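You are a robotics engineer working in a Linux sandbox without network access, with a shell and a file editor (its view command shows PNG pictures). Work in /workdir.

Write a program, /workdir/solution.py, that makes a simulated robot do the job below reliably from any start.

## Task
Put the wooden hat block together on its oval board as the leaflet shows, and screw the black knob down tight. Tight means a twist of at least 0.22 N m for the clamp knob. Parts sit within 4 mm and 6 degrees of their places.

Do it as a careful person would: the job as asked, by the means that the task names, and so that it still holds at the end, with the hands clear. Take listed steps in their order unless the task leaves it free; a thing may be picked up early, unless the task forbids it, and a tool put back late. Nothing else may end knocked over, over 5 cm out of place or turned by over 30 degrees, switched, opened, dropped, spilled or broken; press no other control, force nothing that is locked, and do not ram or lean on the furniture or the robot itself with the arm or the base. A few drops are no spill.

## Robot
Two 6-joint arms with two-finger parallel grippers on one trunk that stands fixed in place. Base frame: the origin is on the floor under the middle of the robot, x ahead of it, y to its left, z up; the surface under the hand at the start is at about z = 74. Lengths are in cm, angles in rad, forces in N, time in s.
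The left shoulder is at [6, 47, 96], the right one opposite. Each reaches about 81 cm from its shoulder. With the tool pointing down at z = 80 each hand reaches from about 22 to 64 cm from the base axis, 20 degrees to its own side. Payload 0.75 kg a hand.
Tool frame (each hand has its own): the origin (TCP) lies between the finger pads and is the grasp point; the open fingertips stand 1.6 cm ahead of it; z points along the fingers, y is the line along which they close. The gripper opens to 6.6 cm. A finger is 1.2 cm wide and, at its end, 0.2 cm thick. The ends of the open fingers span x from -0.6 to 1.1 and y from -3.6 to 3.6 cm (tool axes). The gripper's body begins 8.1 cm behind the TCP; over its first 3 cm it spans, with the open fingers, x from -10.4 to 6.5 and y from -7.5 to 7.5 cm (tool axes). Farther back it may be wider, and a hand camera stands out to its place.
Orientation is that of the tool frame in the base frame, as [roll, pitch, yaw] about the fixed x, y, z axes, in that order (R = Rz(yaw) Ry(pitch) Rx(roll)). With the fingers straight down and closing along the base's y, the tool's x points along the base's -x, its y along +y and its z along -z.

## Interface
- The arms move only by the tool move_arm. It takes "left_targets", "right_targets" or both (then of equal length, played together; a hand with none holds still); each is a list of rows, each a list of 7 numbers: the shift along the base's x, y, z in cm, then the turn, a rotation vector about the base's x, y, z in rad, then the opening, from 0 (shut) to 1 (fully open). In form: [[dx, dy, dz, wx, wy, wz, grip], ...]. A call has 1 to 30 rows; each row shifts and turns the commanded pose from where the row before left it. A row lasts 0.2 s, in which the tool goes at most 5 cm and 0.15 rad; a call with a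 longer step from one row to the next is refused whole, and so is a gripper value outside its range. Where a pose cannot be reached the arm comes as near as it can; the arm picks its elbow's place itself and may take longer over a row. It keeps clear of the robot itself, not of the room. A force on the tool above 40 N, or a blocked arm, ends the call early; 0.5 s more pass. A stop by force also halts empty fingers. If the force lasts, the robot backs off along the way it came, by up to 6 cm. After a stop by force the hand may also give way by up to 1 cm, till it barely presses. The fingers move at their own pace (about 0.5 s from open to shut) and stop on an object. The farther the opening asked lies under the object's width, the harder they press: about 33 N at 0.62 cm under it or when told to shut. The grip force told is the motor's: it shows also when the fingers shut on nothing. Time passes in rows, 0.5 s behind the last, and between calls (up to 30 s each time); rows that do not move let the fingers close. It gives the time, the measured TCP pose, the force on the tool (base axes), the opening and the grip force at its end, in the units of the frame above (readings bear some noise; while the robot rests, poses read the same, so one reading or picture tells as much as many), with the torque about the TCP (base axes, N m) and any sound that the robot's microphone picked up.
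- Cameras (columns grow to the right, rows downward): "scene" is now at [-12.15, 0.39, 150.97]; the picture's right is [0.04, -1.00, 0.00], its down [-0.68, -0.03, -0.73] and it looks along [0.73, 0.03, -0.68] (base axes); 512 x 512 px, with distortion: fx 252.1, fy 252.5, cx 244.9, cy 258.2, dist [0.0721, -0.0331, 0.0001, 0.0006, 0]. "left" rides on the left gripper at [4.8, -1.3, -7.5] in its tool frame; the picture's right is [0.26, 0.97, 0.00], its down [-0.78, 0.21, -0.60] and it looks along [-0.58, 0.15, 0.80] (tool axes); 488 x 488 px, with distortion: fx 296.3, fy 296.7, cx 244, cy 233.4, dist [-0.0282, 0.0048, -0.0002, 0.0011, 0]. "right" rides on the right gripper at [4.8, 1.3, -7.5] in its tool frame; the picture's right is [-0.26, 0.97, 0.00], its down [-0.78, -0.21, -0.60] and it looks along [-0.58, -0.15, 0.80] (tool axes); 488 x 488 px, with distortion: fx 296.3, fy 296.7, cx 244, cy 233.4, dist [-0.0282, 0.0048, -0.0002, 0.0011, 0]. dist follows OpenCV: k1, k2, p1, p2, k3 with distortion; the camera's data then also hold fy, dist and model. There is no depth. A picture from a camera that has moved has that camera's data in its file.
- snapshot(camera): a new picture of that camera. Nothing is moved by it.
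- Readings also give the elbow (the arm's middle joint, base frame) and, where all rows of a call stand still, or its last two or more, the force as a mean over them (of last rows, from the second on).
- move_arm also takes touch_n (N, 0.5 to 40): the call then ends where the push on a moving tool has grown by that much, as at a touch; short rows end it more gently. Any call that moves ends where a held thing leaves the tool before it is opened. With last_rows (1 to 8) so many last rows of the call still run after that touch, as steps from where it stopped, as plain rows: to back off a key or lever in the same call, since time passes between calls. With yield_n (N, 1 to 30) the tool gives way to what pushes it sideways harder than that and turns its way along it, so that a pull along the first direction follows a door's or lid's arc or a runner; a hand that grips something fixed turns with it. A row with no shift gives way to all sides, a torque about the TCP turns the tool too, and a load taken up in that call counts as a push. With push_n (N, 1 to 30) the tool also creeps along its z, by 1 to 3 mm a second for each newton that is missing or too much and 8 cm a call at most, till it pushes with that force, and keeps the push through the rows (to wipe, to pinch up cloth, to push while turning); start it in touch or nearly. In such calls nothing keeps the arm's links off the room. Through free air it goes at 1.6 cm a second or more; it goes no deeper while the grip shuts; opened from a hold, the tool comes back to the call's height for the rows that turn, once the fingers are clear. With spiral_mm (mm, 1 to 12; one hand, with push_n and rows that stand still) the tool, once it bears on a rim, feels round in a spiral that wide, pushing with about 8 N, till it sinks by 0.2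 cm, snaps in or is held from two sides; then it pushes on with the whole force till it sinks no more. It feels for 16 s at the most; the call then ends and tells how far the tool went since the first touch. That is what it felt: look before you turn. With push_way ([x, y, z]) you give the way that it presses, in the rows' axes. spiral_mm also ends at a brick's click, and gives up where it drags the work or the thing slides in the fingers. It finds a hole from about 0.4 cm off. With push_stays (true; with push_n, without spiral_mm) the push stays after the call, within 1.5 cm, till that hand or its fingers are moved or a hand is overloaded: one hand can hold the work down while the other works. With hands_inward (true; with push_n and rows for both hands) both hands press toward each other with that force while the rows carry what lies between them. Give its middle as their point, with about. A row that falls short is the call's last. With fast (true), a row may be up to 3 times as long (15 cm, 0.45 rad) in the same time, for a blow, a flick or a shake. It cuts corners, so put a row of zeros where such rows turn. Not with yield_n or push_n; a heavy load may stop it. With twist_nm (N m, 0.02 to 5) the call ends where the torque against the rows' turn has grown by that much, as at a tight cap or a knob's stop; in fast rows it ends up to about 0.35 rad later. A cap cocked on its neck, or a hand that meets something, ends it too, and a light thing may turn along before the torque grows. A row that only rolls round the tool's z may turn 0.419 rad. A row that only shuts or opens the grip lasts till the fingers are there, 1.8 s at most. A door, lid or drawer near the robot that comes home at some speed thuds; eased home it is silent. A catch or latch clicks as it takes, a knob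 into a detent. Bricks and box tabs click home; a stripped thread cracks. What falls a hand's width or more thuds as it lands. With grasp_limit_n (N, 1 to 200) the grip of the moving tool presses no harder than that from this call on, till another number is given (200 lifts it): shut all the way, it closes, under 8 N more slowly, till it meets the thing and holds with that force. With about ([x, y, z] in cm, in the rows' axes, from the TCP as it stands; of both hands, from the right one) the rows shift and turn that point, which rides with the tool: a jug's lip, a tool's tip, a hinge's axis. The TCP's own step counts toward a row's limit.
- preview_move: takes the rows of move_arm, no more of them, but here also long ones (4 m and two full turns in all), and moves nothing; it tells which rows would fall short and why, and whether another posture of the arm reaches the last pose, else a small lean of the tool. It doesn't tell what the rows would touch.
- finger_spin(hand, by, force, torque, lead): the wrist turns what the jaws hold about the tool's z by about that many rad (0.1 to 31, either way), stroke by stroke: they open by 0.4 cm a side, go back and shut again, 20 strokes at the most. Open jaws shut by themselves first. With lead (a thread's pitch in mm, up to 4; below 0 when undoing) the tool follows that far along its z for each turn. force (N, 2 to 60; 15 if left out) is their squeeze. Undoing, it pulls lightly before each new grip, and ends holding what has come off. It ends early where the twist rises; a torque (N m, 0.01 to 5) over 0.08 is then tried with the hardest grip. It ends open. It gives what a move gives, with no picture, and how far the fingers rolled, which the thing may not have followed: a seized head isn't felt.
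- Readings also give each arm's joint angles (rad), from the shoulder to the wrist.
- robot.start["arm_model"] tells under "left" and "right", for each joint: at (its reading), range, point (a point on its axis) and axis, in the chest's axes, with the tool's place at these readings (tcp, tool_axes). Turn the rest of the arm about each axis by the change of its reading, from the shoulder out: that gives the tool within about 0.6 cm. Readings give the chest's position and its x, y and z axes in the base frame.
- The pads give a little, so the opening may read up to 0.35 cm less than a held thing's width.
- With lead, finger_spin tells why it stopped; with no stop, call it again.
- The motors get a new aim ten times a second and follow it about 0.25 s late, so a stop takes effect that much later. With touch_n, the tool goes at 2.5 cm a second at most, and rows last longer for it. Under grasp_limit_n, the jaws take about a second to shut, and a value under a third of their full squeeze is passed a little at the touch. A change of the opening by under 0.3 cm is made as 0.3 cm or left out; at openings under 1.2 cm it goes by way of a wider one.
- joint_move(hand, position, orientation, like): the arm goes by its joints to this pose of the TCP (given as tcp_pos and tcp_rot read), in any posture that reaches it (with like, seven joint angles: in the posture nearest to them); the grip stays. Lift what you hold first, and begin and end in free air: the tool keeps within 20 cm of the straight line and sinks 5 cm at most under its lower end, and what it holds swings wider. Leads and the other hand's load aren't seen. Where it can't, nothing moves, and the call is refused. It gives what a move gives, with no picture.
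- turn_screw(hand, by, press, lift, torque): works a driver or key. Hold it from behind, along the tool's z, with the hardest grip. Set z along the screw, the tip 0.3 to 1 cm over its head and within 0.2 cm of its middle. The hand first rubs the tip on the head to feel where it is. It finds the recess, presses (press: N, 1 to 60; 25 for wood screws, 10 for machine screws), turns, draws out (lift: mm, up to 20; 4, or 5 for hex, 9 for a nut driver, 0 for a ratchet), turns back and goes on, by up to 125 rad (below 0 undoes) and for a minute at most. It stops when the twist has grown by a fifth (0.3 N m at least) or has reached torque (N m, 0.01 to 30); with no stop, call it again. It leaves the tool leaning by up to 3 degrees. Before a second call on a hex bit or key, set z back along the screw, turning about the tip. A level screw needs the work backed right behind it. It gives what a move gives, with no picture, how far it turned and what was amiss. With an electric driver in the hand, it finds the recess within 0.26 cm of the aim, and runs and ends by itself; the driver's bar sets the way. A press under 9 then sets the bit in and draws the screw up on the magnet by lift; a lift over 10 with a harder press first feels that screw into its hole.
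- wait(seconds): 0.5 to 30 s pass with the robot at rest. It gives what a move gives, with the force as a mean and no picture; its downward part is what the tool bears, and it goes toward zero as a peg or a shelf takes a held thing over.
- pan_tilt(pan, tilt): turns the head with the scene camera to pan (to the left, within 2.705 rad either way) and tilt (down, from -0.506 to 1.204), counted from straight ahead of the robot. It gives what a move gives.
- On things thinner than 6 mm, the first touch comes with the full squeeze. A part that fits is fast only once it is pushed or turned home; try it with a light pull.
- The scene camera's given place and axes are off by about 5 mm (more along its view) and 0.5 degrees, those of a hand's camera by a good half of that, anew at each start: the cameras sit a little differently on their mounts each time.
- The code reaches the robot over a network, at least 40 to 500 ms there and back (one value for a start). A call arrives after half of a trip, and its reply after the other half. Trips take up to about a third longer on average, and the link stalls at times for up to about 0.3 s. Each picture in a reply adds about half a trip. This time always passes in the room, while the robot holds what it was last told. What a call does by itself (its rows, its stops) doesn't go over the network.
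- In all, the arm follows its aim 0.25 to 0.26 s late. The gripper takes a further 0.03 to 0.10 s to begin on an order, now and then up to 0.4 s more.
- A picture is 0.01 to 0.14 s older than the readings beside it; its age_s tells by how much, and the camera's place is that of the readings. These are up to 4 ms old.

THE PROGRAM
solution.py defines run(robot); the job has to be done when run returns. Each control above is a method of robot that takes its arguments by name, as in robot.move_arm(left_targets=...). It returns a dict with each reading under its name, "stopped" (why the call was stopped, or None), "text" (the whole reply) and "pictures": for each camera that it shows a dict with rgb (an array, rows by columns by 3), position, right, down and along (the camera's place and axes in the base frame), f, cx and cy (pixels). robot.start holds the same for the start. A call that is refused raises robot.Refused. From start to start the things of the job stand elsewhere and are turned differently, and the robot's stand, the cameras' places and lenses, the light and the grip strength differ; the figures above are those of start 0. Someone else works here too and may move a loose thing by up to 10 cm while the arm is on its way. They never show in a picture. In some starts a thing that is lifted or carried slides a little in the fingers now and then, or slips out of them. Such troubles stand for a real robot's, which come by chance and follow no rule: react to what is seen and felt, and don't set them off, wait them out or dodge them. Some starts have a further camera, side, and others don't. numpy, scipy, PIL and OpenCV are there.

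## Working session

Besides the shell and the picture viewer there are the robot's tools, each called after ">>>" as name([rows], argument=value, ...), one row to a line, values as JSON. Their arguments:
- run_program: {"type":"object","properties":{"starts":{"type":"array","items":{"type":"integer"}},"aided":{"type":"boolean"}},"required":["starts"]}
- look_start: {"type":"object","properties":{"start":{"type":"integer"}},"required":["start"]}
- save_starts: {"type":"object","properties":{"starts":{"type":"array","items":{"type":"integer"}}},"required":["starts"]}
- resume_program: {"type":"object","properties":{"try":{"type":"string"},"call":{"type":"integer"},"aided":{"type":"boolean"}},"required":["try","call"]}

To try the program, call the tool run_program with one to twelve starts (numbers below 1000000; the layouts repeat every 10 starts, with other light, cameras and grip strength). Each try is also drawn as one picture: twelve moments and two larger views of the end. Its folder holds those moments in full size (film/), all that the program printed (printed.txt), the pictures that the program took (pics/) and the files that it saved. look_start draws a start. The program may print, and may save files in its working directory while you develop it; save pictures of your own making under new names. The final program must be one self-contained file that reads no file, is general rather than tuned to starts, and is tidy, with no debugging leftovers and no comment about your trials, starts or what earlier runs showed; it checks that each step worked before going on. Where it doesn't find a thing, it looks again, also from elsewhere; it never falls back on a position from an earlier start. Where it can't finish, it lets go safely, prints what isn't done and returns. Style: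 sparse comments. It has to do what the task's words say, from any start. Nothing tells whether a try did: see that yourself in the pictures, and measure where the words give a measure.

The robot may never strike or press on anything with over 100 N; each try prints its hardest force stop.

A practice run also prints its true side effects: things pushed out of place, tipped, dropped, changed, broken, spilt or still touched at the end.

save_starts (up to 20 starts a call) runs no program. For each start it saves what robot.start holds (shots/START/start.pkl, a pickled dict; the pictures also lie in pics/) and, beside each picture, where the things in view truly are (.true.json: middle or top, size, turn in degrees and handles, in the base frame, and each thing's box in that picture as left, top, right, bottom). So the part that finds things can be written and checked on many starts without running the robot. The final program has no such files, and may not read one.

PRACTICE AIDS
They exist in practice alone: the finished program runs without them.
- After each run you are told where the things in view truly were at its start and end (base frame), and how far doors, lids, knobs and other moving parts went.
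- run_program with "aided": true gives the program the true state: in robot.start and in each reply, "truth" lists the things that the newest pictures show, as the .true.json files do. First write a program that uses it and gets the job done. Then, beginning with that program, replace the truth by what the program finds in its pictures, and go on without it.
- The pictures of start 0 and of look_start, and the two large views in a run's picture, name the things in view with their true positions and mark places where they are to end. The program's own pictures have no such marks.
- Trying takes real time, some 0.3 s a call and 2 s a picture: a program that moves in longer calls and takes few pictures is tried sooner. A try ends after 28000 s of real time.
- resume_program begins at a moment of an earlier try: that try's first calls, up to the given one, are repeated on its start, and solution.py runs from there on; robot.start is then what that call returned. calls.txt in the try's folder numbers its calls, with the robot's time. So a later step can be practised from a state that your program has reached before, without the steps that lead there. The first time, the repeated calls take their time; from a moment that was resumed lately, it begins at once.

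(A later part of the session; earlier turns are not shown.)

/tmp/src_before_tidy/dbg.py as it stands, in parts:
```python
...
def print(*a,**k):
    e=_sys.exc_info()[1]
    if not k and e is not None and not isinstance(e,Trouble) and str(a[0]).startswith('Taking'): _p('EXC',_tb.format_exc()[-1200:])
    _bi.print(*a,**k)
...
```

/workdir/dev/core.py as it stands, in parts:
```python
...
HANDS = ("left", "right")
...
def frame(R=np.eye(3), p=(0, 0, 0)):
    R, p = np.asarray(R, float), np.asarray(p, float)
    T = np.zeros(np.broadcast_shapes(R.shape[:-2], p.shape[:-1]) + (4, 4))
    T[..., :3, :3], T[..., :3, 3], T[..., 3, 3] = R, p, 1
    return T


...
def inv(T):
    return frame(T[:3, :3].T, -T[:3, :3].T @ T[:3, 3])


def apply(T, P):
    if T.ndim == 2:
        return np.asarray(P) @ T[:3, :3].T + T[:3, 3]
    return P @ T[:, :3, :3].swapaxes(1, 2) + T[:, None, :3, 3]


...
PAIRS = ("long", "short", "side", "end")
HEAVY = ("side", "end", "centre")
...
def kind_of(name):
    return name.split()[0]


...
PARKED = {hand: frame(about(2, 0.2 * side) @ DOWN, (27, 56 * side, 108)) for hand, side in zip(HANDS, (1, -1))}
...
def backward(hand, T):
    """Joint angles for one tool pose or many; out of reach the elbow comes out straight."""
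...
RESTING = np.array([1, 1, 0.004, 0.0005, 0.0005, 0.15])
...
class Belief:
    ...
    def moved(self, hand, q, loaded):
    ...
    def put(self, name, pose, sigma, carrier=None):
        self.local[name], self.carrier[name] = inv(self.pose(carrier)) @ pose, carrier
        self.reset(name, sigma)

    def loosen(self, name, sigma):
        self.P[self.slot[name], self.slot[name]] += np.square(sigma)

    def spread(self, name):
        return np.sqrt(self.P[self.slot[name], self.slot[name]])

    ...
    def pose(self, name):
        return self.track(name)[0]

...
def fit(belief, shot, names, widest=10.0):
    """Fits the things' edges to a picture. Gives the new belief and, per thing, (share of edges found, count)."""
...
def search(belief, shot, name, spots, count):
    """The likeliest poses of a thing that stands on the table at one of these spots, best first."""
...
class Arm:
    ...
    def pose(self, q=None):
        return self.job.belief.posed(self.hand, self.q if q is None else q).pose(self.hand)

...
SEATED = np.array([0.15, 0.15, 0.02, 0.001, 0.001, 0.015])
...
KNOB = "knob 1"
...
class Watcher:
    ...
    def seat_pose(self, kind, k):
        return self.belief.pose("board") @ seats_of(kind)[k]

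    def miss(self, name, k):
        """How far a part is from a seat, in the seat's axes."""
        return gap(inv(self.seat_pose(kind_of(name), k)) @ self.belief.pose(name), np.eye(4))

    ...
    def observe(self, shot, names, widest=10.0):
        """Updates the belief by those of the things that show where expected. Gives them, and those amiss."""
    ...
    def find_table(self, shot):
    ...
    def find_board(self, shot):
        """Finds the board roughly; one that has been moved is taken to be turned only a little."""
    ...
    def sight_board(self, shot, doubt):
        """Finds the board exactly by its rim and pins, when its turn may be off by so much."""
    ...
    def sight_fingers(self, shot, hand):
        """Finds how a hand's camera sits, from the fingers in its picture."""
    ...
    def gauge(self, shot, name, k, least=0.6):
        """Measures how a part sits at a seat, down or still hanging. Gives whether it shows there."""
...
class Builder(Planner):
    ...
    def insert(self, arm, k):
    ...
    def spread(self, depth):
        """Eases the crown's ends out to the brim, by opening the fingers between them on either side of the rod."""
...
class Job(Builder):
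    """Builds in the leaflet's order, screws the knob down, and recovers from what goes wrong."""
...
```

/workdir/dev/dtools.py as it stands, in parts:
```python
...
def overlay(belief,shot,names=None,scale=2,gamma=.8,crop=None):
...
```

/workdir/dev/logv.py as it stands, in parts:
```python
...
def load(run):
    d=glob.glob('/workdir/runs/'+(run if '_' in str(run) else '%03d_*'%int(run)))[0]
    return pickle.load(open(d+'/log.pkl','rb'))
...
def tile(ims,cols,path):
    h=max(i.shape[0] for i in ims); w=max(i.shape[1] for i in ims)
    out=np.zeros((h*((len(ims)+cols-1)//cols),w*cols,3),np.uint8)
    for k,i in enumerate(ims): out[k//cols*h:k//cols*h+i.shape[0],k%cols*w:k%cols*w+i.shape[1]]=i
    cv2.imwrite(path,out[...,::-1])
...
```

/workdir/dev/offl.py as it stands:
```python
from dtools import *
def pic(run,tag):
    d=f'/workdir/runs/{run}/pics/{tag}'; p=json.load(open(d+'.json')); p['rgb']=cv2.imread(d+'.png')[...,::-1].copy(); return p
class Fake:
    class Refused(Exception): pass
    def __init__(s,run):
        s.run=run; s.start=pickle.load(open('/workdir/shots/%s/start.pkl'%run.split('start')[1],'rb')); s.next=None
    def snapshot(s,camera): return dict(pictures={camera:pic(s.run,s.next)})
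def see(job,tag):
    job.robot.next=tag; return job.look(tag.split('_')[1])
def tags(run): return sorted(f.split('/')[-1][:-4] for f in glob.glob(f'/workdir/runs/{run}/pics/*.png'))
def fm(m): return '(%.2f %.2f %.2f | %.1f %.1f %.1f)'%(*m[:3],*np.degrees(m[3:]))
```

```bash
cd /workdir; python - <<'E'
import cv2,numpy as np
d='runs/060_start32/pics/'
fs='396_right 398_right 400_right 407_right 409_right 416_right 418_right 420_right 424_right'.split()
ims=[]
for f in fs:
    im=cv2.resize(cv2.imread(d+f+'.png')[0:330,100:488],None,fx=1.35,fy=1.35); cv2.putText(im,f,(5,20),0,.6,(0,255,255),2); ims.append(im)
cv2.imwrite('/tmp/v.png',np.vstack([np.hstack(ims[i:i+3]) for i in range(0,9,3)]))
E
```

```text
(no output)
```

View /tmp/v.png

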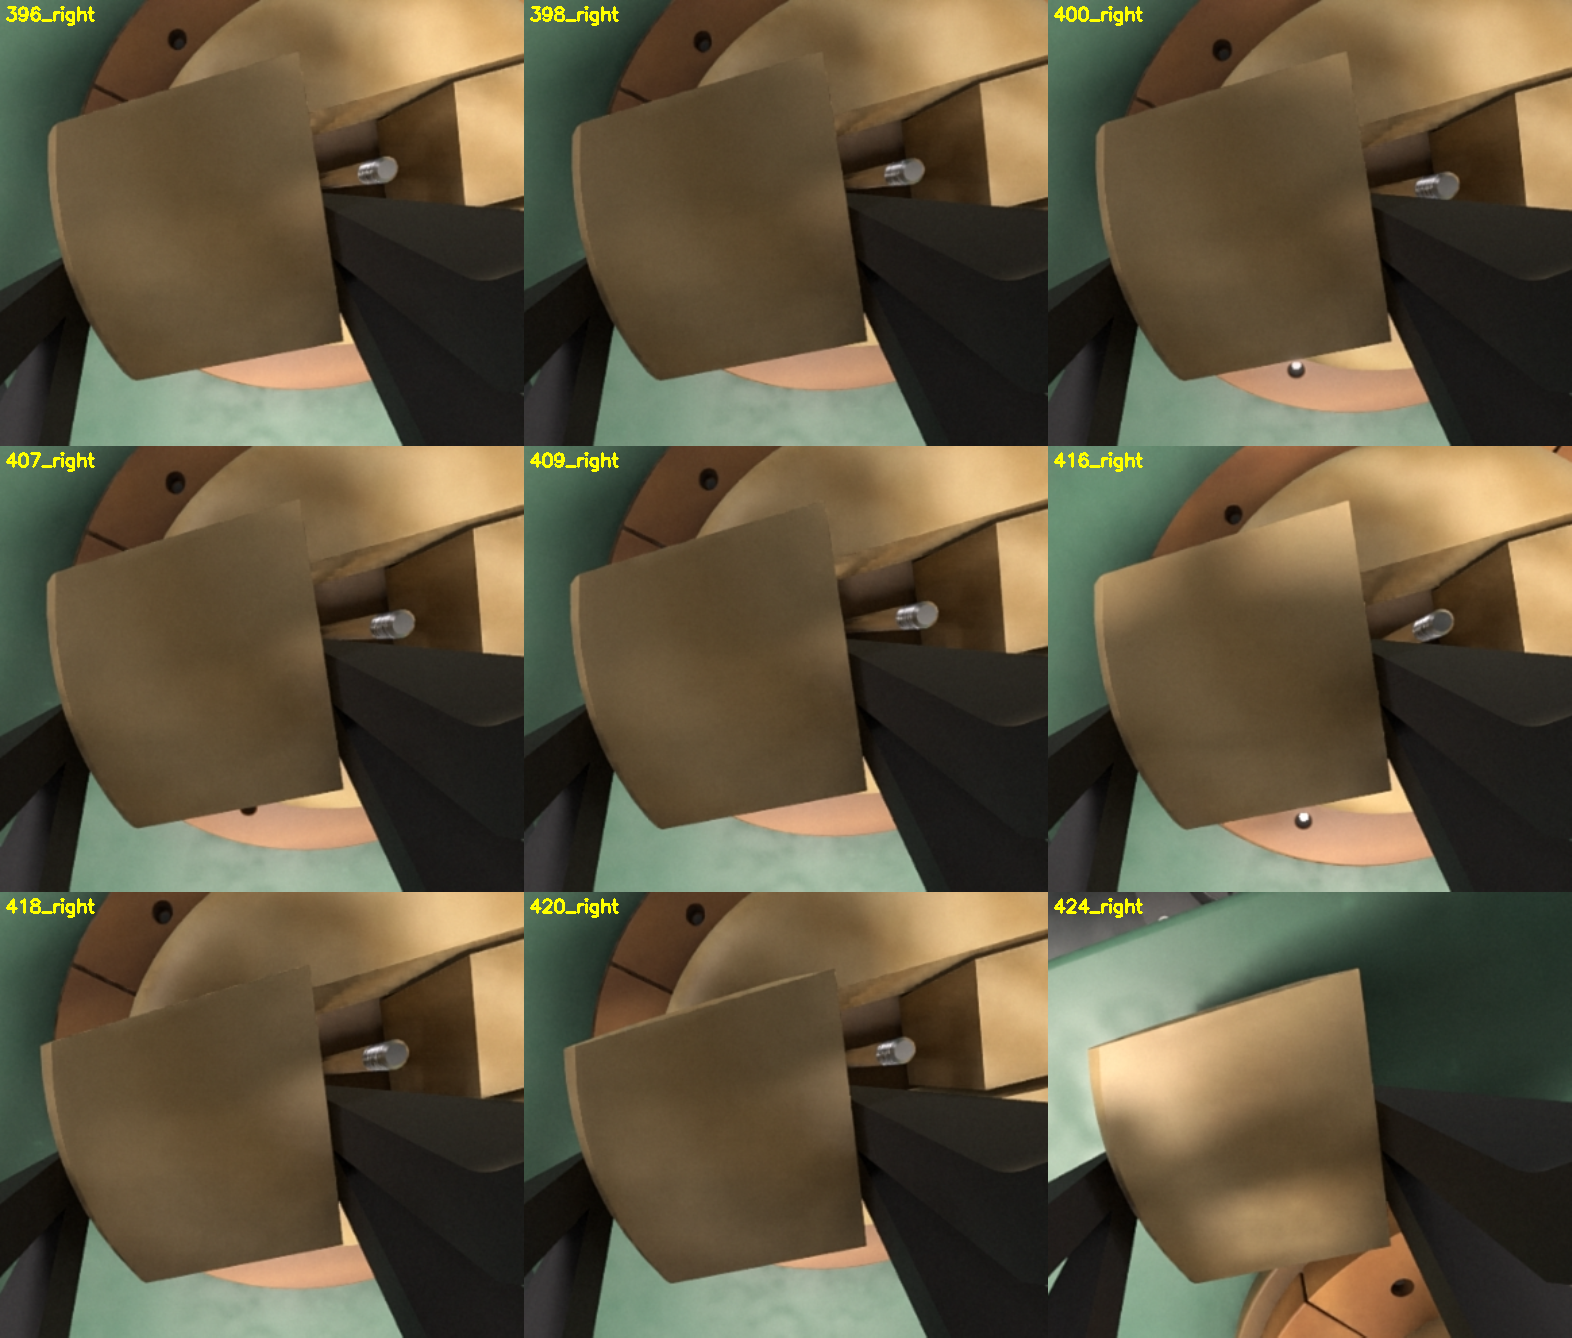

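```bash
cd /workdir; tail -45 runs/060_start32/calls.txt | awk '{printf "%s %s %s | ", $1,$2,$4} END {print ""}'; ls runs/060_start32/film; python - <<'E'
import cv2,numpy as np
d='runs/060_start32/pics/'
fs='431_scene 438_scene 441_right 444_right 450_right 453_right'.split()
ims=[]
for f in fs:
    im=cv2.imread(d+f+'.png')
    if 'scene' in f: im=cv2.resize(im[150:330,160:340],(488,488),interpolation=cv2.INTER_CUBIC)
    cv2.putText(im,f,(5,20),0,.6,(0,255,255),2); ims.append(im)
cv2.imwrite('/tmp/v.png',np.vstack([np.hstack(ims[i:i+3]) for i in range(0,6,3)]))
E
```

```text
388 779.5 move_arm | 389 779.5 snapshot | 390 784.1 move_arm | 391 788.4 move_arm | 392 788.4 snapshot | 393 793.0 move_arm | 394 793.1 snapshot | 395 800.4 move_arm | 396 803.5 move_arm | 397 803.6 snapshot | 398 805.6 move_arm | 399 808.7 move_arm | 400 808.8 snapshot | 401 811.4 move_arm | 402 812.8 move_arm | 403 813.7 move_arm | 404 814.9 move_arm | 405 816.0 move_arm | 406 816.1 snapshot | 407 817.3 move_arm | 408 821.3 move_arm | 409 821.3 snapshot | 410 823.6 move_arm | 411 824.6 move_arm | 412 828.7 move_arm | 413 829.8 move_arm | 414 830.9 move_arm | 415 831.8 move_arm | 416 832.8 move_arm | 417 833.7 move_arm | 418 834.7 move_arm | 419 835.6 move_arm | 420 836.8 move_arm | 421 837.7 move_arm | 422 838.7 move_arm | 423 840.1 move_arm | 424 841.0 move_arm | 425 842.0 move_arm | 426 842.9 move_arm | 427 846.5 move_arm | 428 847.9 move_arm | 429 850.8 move_arm | 430 857.5 move_arm | 431 861.0 move_arm | 432 861.8 joint_move | 
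00_0s.png
01_40s.png
02_77s.png
03_119s.png
04_191s.png
05_253s.png
06_354s.png
07_466s.png
08_540s.png
09_652s.png
10_766s.png
11_862s.png
```

View /tmp/v.png

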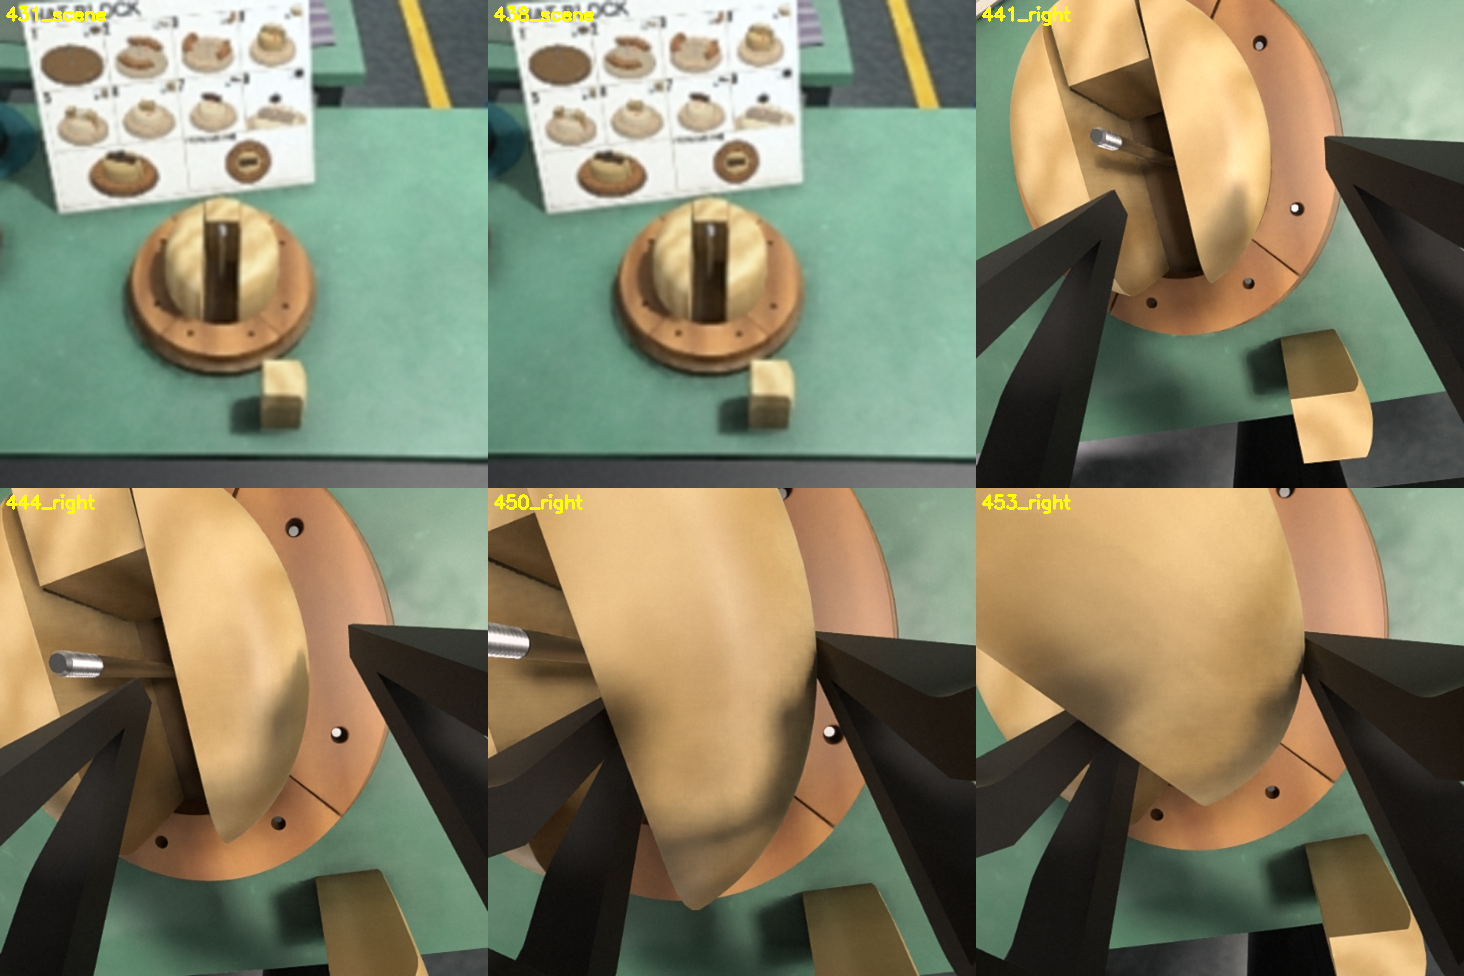

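```bash
cd /workdir; python - <<'E'
import glob
for r in ('060_start32','060_start34'):
    c=[l.split() for l in open(f'runs/{r}/calls.txt')]
    s=[int(l[0]) for l in c if l[-1]=='snapshot']
    p=sorted(int(f.split('/')[-1][:3]) for f in glob.glob(f'runs/{r}/pics/*.png'))[3:]
    print(r,len(s),len(p),[(a,b-a) for a,b in zip(s,p)][::8], list(zip(s,p))[-8:])
E
head -14 runs/060_start32/calls.txt | tr '\n' '|'; python - <<'E'
import cv2,numpy as np
ims=[cv2.imread('/workdir/runs/060_start32/film/'+f) for f in ('10_766s.png','11_862s.png')]
print(ims[0].shape); cv2.imwrite('/tmp/v.png',np.hstack(ims))
E
```

```text
060_start32 127 127 [(8, 2), (24, 8), (42, 13), (63, 18), (88, 23), (111, 26), (137, 30), (160, 32), (185, 33), (216, 35), (244, 36), (275, 38), (307, 40), (345, 42), (366, 43), (389, 44)] [(387, 431), (389, 433), (392, 436), (394, 438), (397, 441), (400, 444), (406, 450), (409, 453)]
060_start34 173 173 [(8, 2), (24, 8), (48, 16), (70, 21), (90, 24), (116, 28), (140, 31), (165, 32), (191, 34), (215, 35), (244, 37), (268, 38), (304, 40), (325, 41), (350, 42), (374, 43), (403, 44), (428, 45), (446, 45), (470, 46), (534, 47), (574, 48)] [(555, 603), (569, 617), (572, 620), (574, 622), (576, 624), (578, 626), (592, 640), (606, 654)]
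1 1.4 s move_arm|2 5.7 s move_arm|3 6.5 s joint_move|4 7.7 s move_arm|5 11.4 s move_arm|6 12.2 s joint_move|7 13.3 s pan_tilt|8 13.3 s snapshot|9 24.3 s move_arm|10 24.4 s snapshot|11 29.7 s move_arm|12 29.8 s snapshot|13 35.3 s move_arm|14 35.3 s snapshot|(400, 640, 3)
```

View /tmp/v.png

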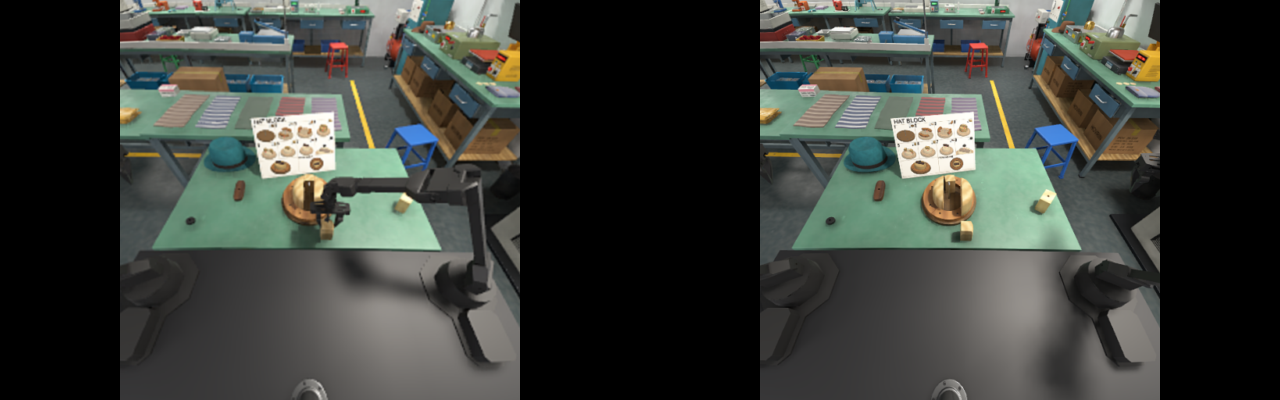

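```bash
cd /workdir/dev; cat >> offl.py <<'E'
def width(job,h,w):
    for f,sg in (('finger',1),('thumb',-1)): job.belief.local[f'{f} {h}']=frame(p=(0,sg*w/2,0))
def calibrated(run,scene,left,right):
    job=Job(Fake(run))
    for h in HANDS: job.belief.joints[h]=backward(h,PARKED[h])
    s=job.scene=see(job,scene); job.find_table(s); job.find_board(s)
    for h,ts in (('left',left),('right',right)):
        for i,t in enumerate(ts):
            s=see(job,f'{t}_{h}')
            if i==0: job.sight_fingers(s,h)
            print(t,job.sight_board(s,1.5 if job.belief.spread('board')[5]>0.2 else 0.24),end=' ')
        job.belief.moved(h,backward(h,PARKED[h]),None)
    print(); return job
def seat(job,*kinds):
    for kind in kinds:
        for k in range(2 if kind in PAIRS else 1):
            n=f'{kind} {k+1}'; job.belief.put(n,job.seat_pose(kind,k),SEATED,'board'); job.seated[n]=k
def shs(sh): return ' '.join('%s:%.2f/%d'%(n.replace(' ',''),*v) for n,v in sh.items())
E
cat > /tmp/r34.py <<'E'
import sys; sys.path.insert(0,'/workdir/dev')
from offl import *
job=calibrated('060_start34','010_scene',['013','016','018','021'],['026','029','032','035'])
def step(t,names=None):
    s=see(job,t); job.belief.loosen('board',RESTING*0.1); r=job.observe(s,['board',*job.seated]); return s,r
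seat(job,'long','short','side','end','centre','bar')
for t in ('489_right',):
    s=see(job,t); print(job.sight_board(s,0.4), step(t)[1], job.belief.pose('board')[:3,3])
job.belief.moved('right',backward('right',PARKED['right']),None)
width(job,'left',5.2); s,r=step('521_left'); print(r); print(job.gauge(s,KNOB,0), fm(job.miss(KNOB,0))); job.seated[KNOB]=0
width(job,'left',5.6); ims=[]
pickle.dump((job.belief.__dict__,job.seated,job.gains),open('/tmp/s34.pkl','wb'))
for t in '526_left 539_left 554_left 568_left 581_left 595_left'.split():
    s=see(job,t); job.belief.loosen(KNOB,(0,0,0.08,0,0,0)); job.belief.loosen('board',RESTING*0.1)
    ims.append(overlay(job.belief,s,scale=1))
    b,sh=fit(job.belief,s,['board',*job.seated]); r=job.observe(s,['board',*job.seated])
    print(t,shs(sh),r[1],fm(job.miss(KNOB,0)),job.belief.pose('board')[:2,3],fm(job.belief.offsets['left'][9:]))
tile(ims,3,'/tmp/v.png')
E
python /tmp/r34.py
```

```text
013 True 016 True 018 True 021 True 026 True 029 True 032 True 035 True 
False ({'end 2', 'side 1', 'board', 'side 2', 'long 2', 'long 1', 'short 2', 'bar 1'}, set()) [45.355 -0.049 74.2  ]
({'end 1', 'end 2', 'side 1', 'short 1', 'side 2', 'long 2', 'long 1', 'short 2', 'bar 1'}, set())
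True (-0.04 0.04 0.80 | 0.1 -0.0 0.1)
526_left long1:1.00/10 long2:1.00/6 short1:1.00/26 short2:1.00/13 side1:0.96/52 side2:1.00/74 end1:0.93/20 end2:0.94/16 bar1:0.98/87 knob1:0.89/125 set() (-0.04 0.05 0.78 | 0.1 0.4 0.3) [45.359 -0.138] (-0.01 0.02 -0.05 | -0.0 0.1 0.0)
539_left long1:1.00/10 short1:1.00/26 short2:1.00/13 side1:0.96/55 side2:1.00/70 end1:0.92/21 end2:0.97/15 bar1:0.98/84 knob1:0.92/125 set() (-0.04 0.05 0.75 | 0.1 0.6 0.1) [45.347 -0.165] (-0.01 0.02 -0.05 | -0.1 0.1 0.0)
554_left long1:1.00/13 short1:1.00/27 short2:1.00/13 side1:0.97/54 side2:1.00/67 end1:0.95/21 end2:0.95/13 bar1:0.95/83 knob1:0.92/123 set() (-0.04 0.05 0.72 | 0.0 0.8 -0.1) [45.398 -0.217] (-0.01 0.02 -0.07 | -0.1 0.1 0.0)
568_left long1:1.00/10 short1:1.00/29 short2:1.00/13 side1:0.93/52 side2:1.00/73 end1:0.95/21 end2:0.92/15 bar1:0.95/87 knob1:0.90/126 set() (-0.04 0.06 0.70 | 0.1 0.9 -0.1) [45.461 -0.274] (-0.01 0.02 -0.14 | -0.0 0.2 0.0)
581_left long1:0.24/8 short1:1.00/26 short2:0.08/13 side1:0.72/55 side2:1.00/74 end1:1.00/21 end2:0.26/17 bar1:0.77/90 knob1:0.88/125 set() (-0.05 0.06 0.71 | 0.0 1.1 0.0) [45.546 -0.288] (-0.01 0.02 -0.19 | -0.0 0.3 0.0)
595_left long1:0.24/15 short1:0.38/27 short2:0.14/12 side1:0.14/56 side2:0.04/65 end1:0.40/22 end2:0.17/13 bar1:0.21/81 knob1:0.12/124 {'side 1', 'short 1', 'side 2', 'knob 1', 'bar 1'} (-0.05 0.06 0.71 | 0.0 1.1 0.0) [45.66  -0.348] (-0.02 0.02 -0.16 | 0.0 0.2 0.0)Traceback (most recent call last):
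  File "/tmp/r34.py", line 18, in <module>
    tile(ims,3,'/tmp/v.png')
    ^^^^
NameError: name 'tile' is not defined. Did you mean: 'time'?
```

View /tmp/v.png

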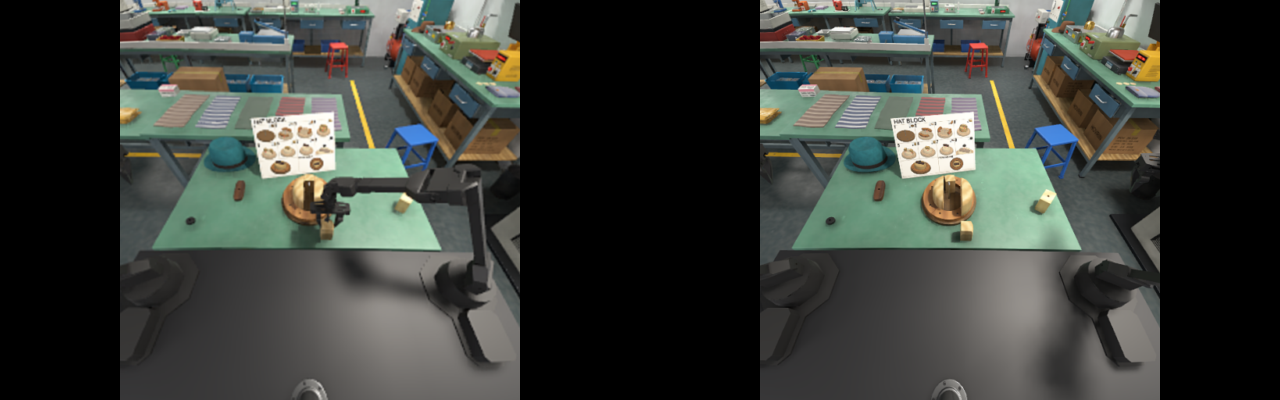

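```bash
cd /workdir/dev; sed -i 's/^from dtools import \*/from logv import */' offl.py; python /tmp/r34.py >/dev/null; for t in 526 539 554 568 581 595 603 617 640 654; do python -c "
import json;d=json.load(open('/workdir/runs/060_start34/pics/${t}_left.json'));print($t,d['position'],d['along'],d['age_s'])"; done
```

```text
526 [38.21, -2.99, 97.04] [0.7514, 0.2783, -0.5984] 0.022
539 [38.38, -2.85, 97.09] [0.7533, 0.2719, -0.5989] 0.046
554 [38.46, -2.93, 97.6] [0.7582, 0.2642, -0.5961] 0.021
568 [38.48, -2.91, 97.24] [0.7556, 0.265, -0.5991] 0.03
581 [38.48, -2.94, 97.19] [0.7536, 0.265, -0.6015] 0.051
595 [38.72, -3.01, 97.69] [0.7604, 0.2623, -0.5941] 0.033
603 [38.53, -3.02, 97.11] [0.7568, 0.265, -0.5975] 0.05
617 [38.55, -2.93, 97.56] [0.7586, 0.2638, -0.5957] 0.045
640 [38.49, -2.94, 97.05] [0.7583, 0.2667, -0.5948] 0.022
654 [38.56, -3.16, 97.54] [0.7554, 0.2687, -0.5976] 0.026
```

View /tmp/v.png

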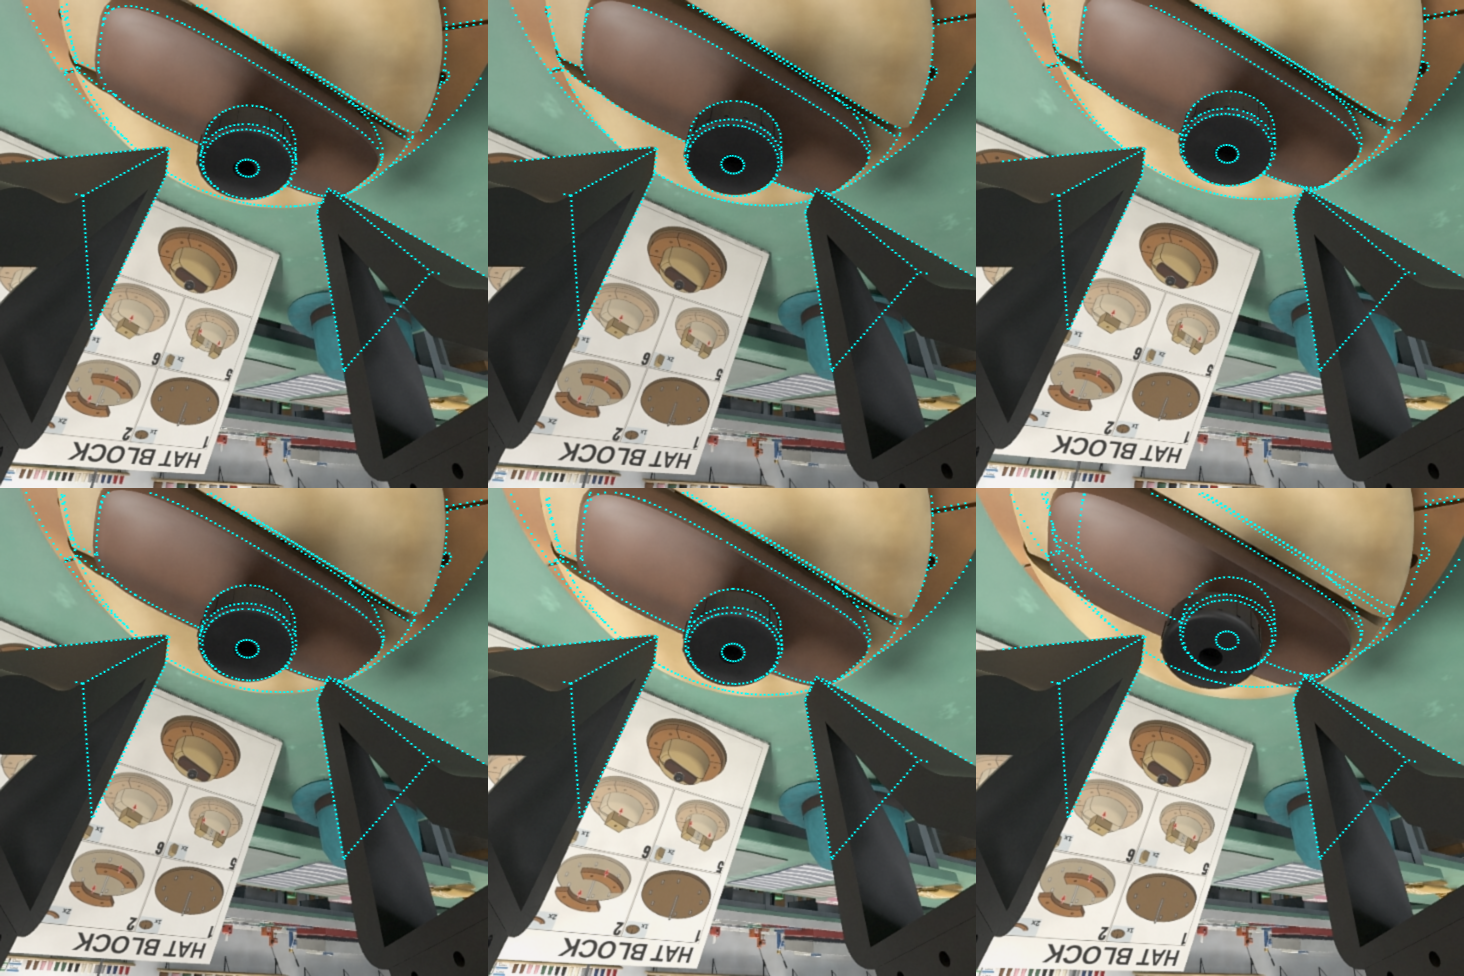

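```bash
cd /workdir/dev; cat > /tmp/r32.py <<'E'
import sys; sys.path.insert(0,'/workdir/dev')
from offl import *
job=calibrated('060_start32','016_scene',['019','022','025','027'],['032','035','038','040'])
seat(job,'long','short','side')
def park(h): job.belief.moved(h,backward(h,PARKED[h]),None)
def rep(t):
    print(t,' '.join(n.replace(' ','')+fm(job.miss(n,k)) for n,k in job.seated.items() if kind_of(n) in HEAVY),end=' ')
    back=inv(job.belief.pose('board')); F=[apply(back@job.belief.pose(n),[(-8,2.684,8),(8,2.684,8)]) for n in('side 1','side 2')]
    print('gap at x=-8, +8: %.2f %.2f'%(F[1][1,1]-F[0][0,1],F[1][0,1]-F[0][1,1]))
ims=[]
def step(t,w=6.6,loose=1.0):
    h=t.split('_')[1]; park('left' if h=='right' else 'right'); width(job,h,w); s=see(job,t); job.belief.loosen('board',RESTING*0.1)
    for n in job.seated:
        if kind_of(n) in HEAVY: job.belief.loosen(n,SEATED*loose)
    r=job.observe(s,['board',*job.seated]); rep(t); ims.append(overlay(job.belief,s,scale=1)); 
    if r[1]: print('   amiss',r[1])
    return s
step('204_left') if 0 else 0
step('248_right',5.8); print(job.belief.pose('board')[:3,3],job.seat_pose('end',0)[:3,3])
k=0 if job.seat_pose('end',0)[0,3]>48 else 1
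job.belief.put('end 1',job.seat_pose('end',k),SEATED*2,'board'); job.seated['end 1']=k
step('345_left',6.0);step('347_left');step('350_right');step('353_left',3.6);step('367_left');step('433_left');step('436_right');step('441_right')
tile(ims,3,'/tmp/v.png')
E
python /tmp/r32.py
```

```text
019 True 022 True 025 True 027 True 032 True 035 True 038 True 040 True 
248_right side1(-0.32 -0.11 -0.02 | 0.0 0.0 -1.1) side2(-0.00 0.00 0.00 | 0.0 -0.0 0.0) gap at x=-8, +8: 4.90 5.20
   amiss {'side 2'}
[48.514  0.807 74.2  ] [55.045  0.813 75.799]
345_left side1(-0.35 -0.13 0.01 | -0.0 0.0 -1.1) side2(0.11 -0.17 0.00 | -0.0 0.0 0.7) end1(-0.00 -0.00 0.00 | -0.0 -0.0 0.0) gap at x=-8, +8: 4.98 5.48
   amiss {'end 1'}
347_left side1(-0.31 -0.14 0.02 | -0.0 0.0 -1.4) side2(0.14 -0.16 0.00 | -0.0 0.0 0.6) end1(-0.51 0.24 -0.01 | 0.0 -0.0 1.2) gap at x=-8, +8: 4.95 5.51
350_right side1(-0.29 -0.15 0.02 | -0.0 0.0 -1.3) side2(0.15 -0.15 0.01 | -0.0 0.0 0.7) end1(-0.50 0.24 -0.01 | 0.0 -0.0 0.9) gap at x=-8, +8: 4.94 5.51
353_left side1(-0.31 -0.12 0.05 | -0.0 0.0 -1.2) side2(0.18 -0.16 0.02 | -0.0 0.0 0.6) end1(-0.55 0.25 0.04 | 0.0 0.0 0.4) gap at x=-8, +8: 4.95 5.46
367_left side1(-0.34 -0.12 0.05 | -0.0 0.0 -1.2) side2(0.23 -0.14 0.03 | -0.1 0.0 0.9) end1(-0.05 0.10 0.09 | 0.0 0.0 0.4) gap at x=-8, +8: 4.89 5.48
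433_left side1(-0.31 -0.13 0.05 | -0.0 0.0 -1.2) side2(0.14 -0.17 0.03 | -0.1 0.0 0.6) end1(0.08 0.10 0.10 | 0.0 0.0 0.5) gap at x=-8, +8: 4.97 5.47
436_right side1(-0.35 -0.13 0.05 | -0.0 0.0 -1.1) side2(0.16 -0.17 0.04 | -0.1 -0.0 0.6) end1(0.09 0.04 0.09 | 0.0 0.0 0.6) gap at x=-8, +8: 4.98 5.46
441_right side1(-0.29 -0.11 0.02 | 0.0 0.0 -1.2) side2(0.10 -0.16 0.05 | -0.1 -0.0 0.4) end1(0.17 0.04 0.08 | 0.0 -0.0 0.6) gap at x=-8, +8: 4.96 5.42
```

View /tmp/v.png

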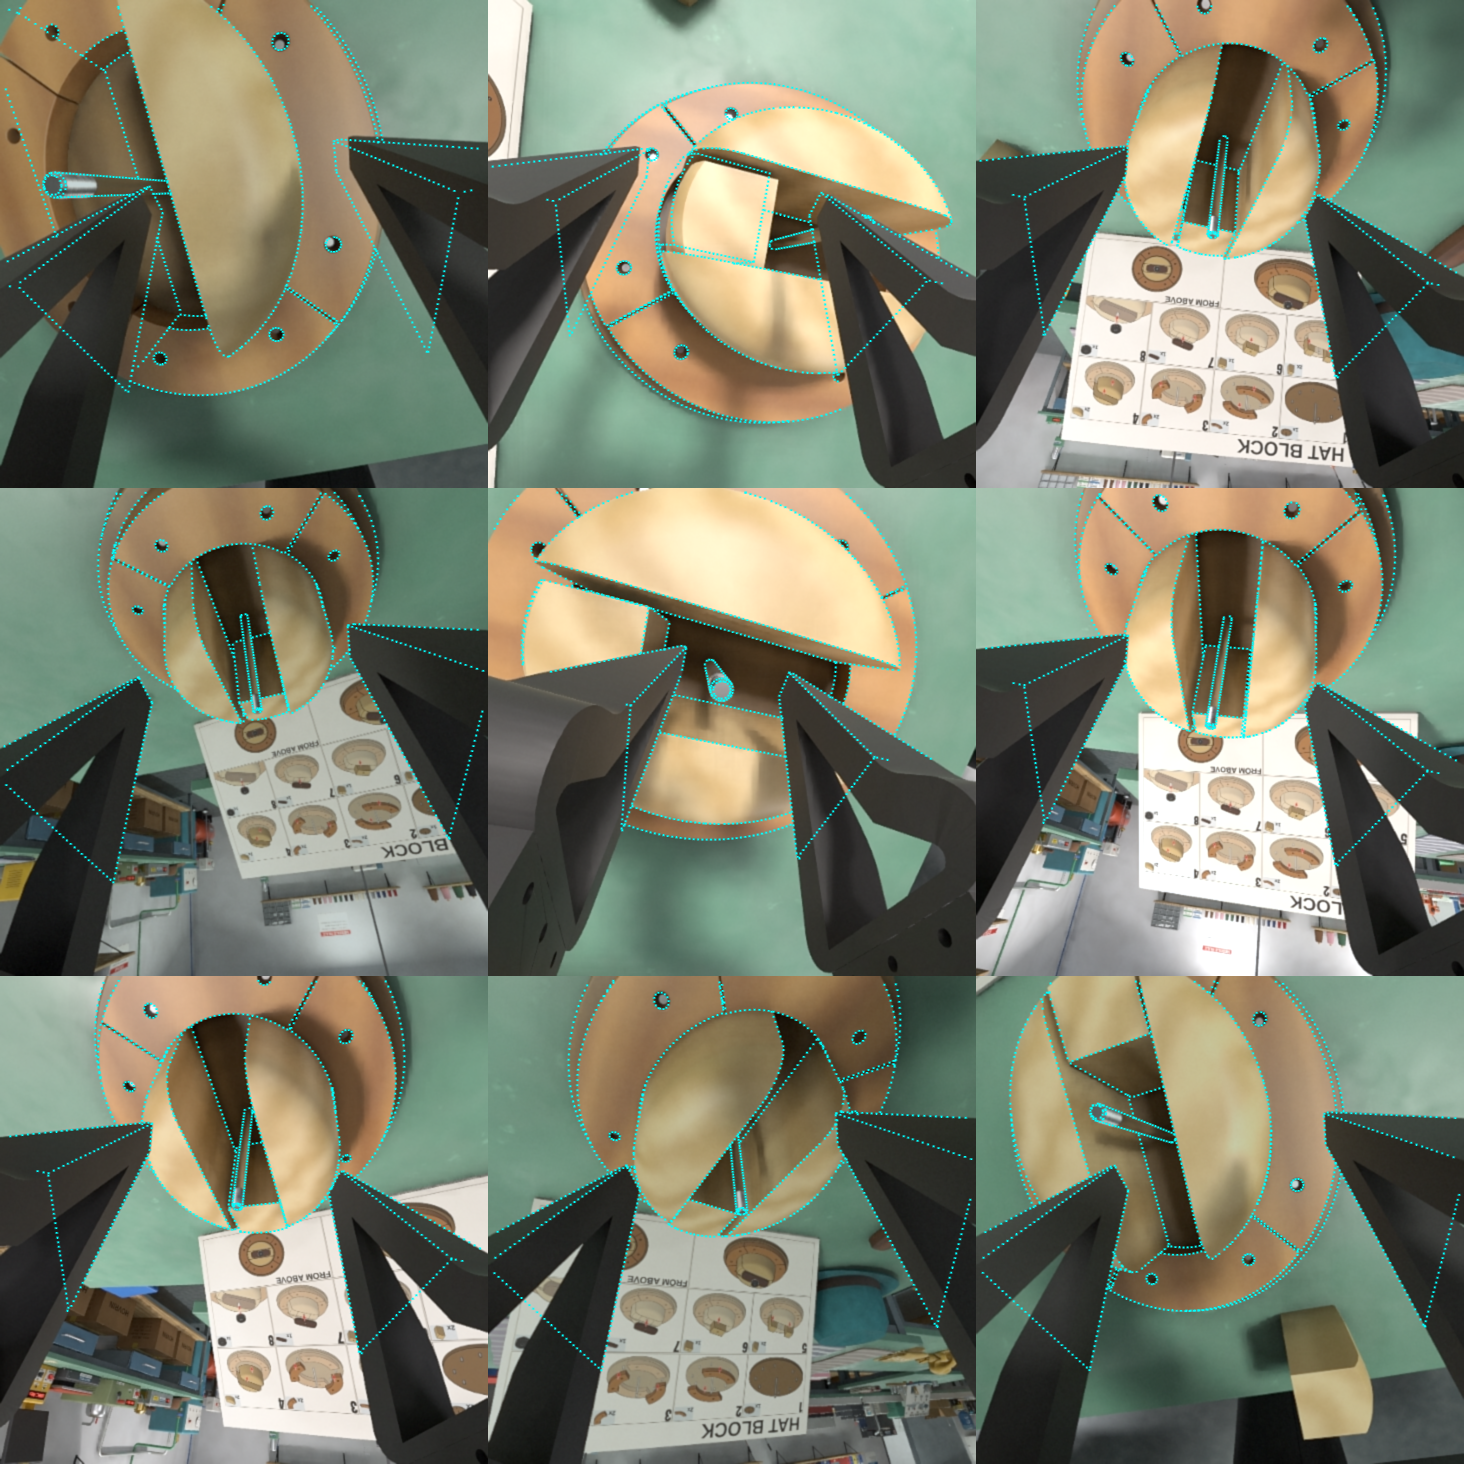

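```bash
cd /workdir/runs; ls -d */ | tr -d / | awk -F_ '{print $1}' | sort | uniq -c | awk '$1>3{printf "%s(%s) ",$2,$1}'; echo; python - <<'E'
import re,glob,numpy as np
rows=[]
for f in sorted(glob.glob('/workdir/runs/0[2-5]*/log.txt')):
    L=open(f).read().split('\n'); hand=None
    for i,l in enumerate(L):
        m=re.search(r'PICK side \d \d\s+\S+ (left|right) at (\[.*?\]) lean (\S+)',l)
        if m: hand=m.groups(); 
        m=re.search(r'GAUGE side \d True \((.*?)\) (T\S.*?\)|T\?)',l)
        if m and hand:
            held=[re.search(r'miss \((.*?)\)',x).group(1) for x in L[max(0,i-40):i] if 'held side' in x and 'miss (' in x]
            if len(held)>=2:
                v=lambda s:[float(x) for x in s.replace('|','').split()]
                rows.append((f.split('/')[-2],hand,v(held[-2]),v(held[-1]),v(m.group(1))))
            hand=None
A=np.array([[r[2][0],r[3][0],r[4][0],r[3][5],r[4][5],r[4][1]] for r in rows]); print(len(A)); print(A.mean(0).round(2),A.std(0).round(2)); print(np.corrcoef(A[:,:3].T).round(2))
print(np.sort(np.abs(A[:,2])).round(2)[-25:])
for r in sorted(rows,key=lambda r:-abs(r[4][0]))[:8]: print(r)
E
```

```text
027(8) 028(6) 029(6) 030(8) 031(8) 036(12) 060(12) 
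47
[ 0.03  0.03  0.03  0.01  0.09 -0.12] [0.13 0.11 0.12 0.52 0.62 0.06]
[[1.   0.36 0.38]
 [0.36 1.   0.96]
 [0.38 0.96 1.  ]]
[0.09 0.09 0.09 0.09 0.09 0.1  0.1  0.1  0.11 0.12 0.12 0.12 0.12 0.14
 0.17 0.17 0.17 0.17 0.18 0.19 0.2  0.21 0.22 0.26 0.26]
('029_start7', ('right', '[-1.   0.1  6.1]', '25'), [-0.17, 0.55, 0.89, -0.2, 0.4, -0.1], [-0.18, 0.05, 0.12, 1.3, 0.2, -0.6], [-0.26, -0.12, -0.01, 0.0, 0.0, -1.4])
('036_start28', ('right', '[1.  0.1 6.1]', '35'), [0.2, 0.42, 1.13, -0.2, -0.2, -0.1], [0.23, 0.08, 0.02, 0.1, 0.2, 0.2], [0.26, 0.06, 0.01, -0.0, 0.0, -0.0])
('029_start1', ('right', '[-1.   0.1  6.1]', '-30'), [0.12, 0.27, 1.18, -0.3, -0.4, 0.1], [0.24, -0.38, 0.12, 0.0, -0.0, 0.4], [0.22, -0.15, 0.01, -0.0, 0.0, 0.4])
('031_start9', ('right', '[1.  0.1 6.1]', '-30'), [-0.05, 0.38, 0.86, -0.4, -0.0, 0.1], [-0.22, -0.1, 0.13, -0.6, 0.0, -0.0], [-0.21, -0.05, 0.0, -0.0, 0.0, 0.0])
('036_start22', ('right', '[-1.   0.1  6.1]', '30'), [-0.04, 0.37, 1.15, -0.5, 0.4, -0.0], [-0.15, 0.03, 0.12, 0.9, 0.5, -0.4], [-0.2, -0.11, -0.01, 0.0, 0.0, -1.0])
('036_start28', ('left', '[-2.   0.2  6.1]', '15'), [0.45, 0.65, 0.7, -0.2, 0.5, 1.3], [0.13, -0.09, -0.0, -0.4, 0.4, 1.1], [0.19, -0.1, -0.01, 0.0, 0.0, 1.1])
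('036_start18', ('right', '[1.  0.1 6.1]', '35'), [0.01, 0.28, 1.13, -0.6, -0.5, 0.3], [0.16, 0.1, 0.02, 0.2, 0.1, -0.2], [0.18, 0.01, -0.0, 0.0, 0.0, -0.5])
('029_start6', ('right', '[1.  0.1 6.1]', '30'), [-0.03, 0.27, 1.17, -0.8, -0.4, 0.5], [0.14, 0.06, 0.16, 0.3, 0.1, 0.1], [0.17, 0.06, 0.02, -0.0, 0.0, 0.1])
```

```bash
cd /workdir/runs; python - <<'E'
import re,glob,numpy as np
for f in sorted(glob.glob('/workdir/runs/0[3-5]*/log.txt')):
    L=open(f).read().split('\n'); cur=None; out=[]
    for i,l in enumerate(L):
        m=re.search(r'PICK (\w+) \d \d\s+(aside )?\S+ (left|right) at (\[.*?\]) lean (\S+)',l)
        if m:
            cur=None
            if m.group(1)=='end' and 'stop' not in l:
                at=[float(x) for x in m.group(4)[1:-1].split()]
                cur=['Y' if at[0]<-0.2 else 'X',m.group(5),0]; out.append(cur)
        elif cur is not None:
            if ' rise ' in l: cur[2]+=1
            if 'GAUGE end' in l: cur.append('in'); cur=None
            elif 'TROUBLE' in l: cur.append(l.split("('")[1][:45].split("'")[0][-18:]); cur=None
    if out: print(f.split('/')[-2],' '.join('%s%s:r%d:%s'%(c[0],c[1],c[2]-2,c[3] if len(c)>3 else '') for c in out),end=' | ')
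E
```

```text
030_start0 X20:r0:in X20:r0:in | 031_start11 X-5:r-1:e left the fingers X20:r0:in | 031_start15 X35:r0:in X20:r-1:e left the fingers | 031_start3 X30:r0:in X-25:r-1:e left the fingers X10:r-1:e left the fingers X20:r0:in | 031_start9 X-40:r0:in Y20:r0:in | 034_start15 Y45:r0:in | 035_start11 X20:r0:in X20:r0:in | 036_start14 X0:r0:in X10:r0:in | 036_start18 Y50:r0:in X-15:r0:in | 036_start20 X20:r0:in X20:r0:in | 036_start21 X-10:r0:in X5:r0:in | 036_start22 X15:r2:in X5:r0:in | 036_start23 X20:r0:in X20:r0:in | 036_start24 X5:r0:in X5:r0:in | 036_start25 X35:r0:in X20:r-1:dly in the fingers X20:r0:in | 036_start26 X-30:r-1:e left the fingers X0:r-2:e left the fingers X0:r0:in | 036_start28 X10:r0:in X5:r0:in | 036_start29 Y25:r0:in X20:r2:in | 
```

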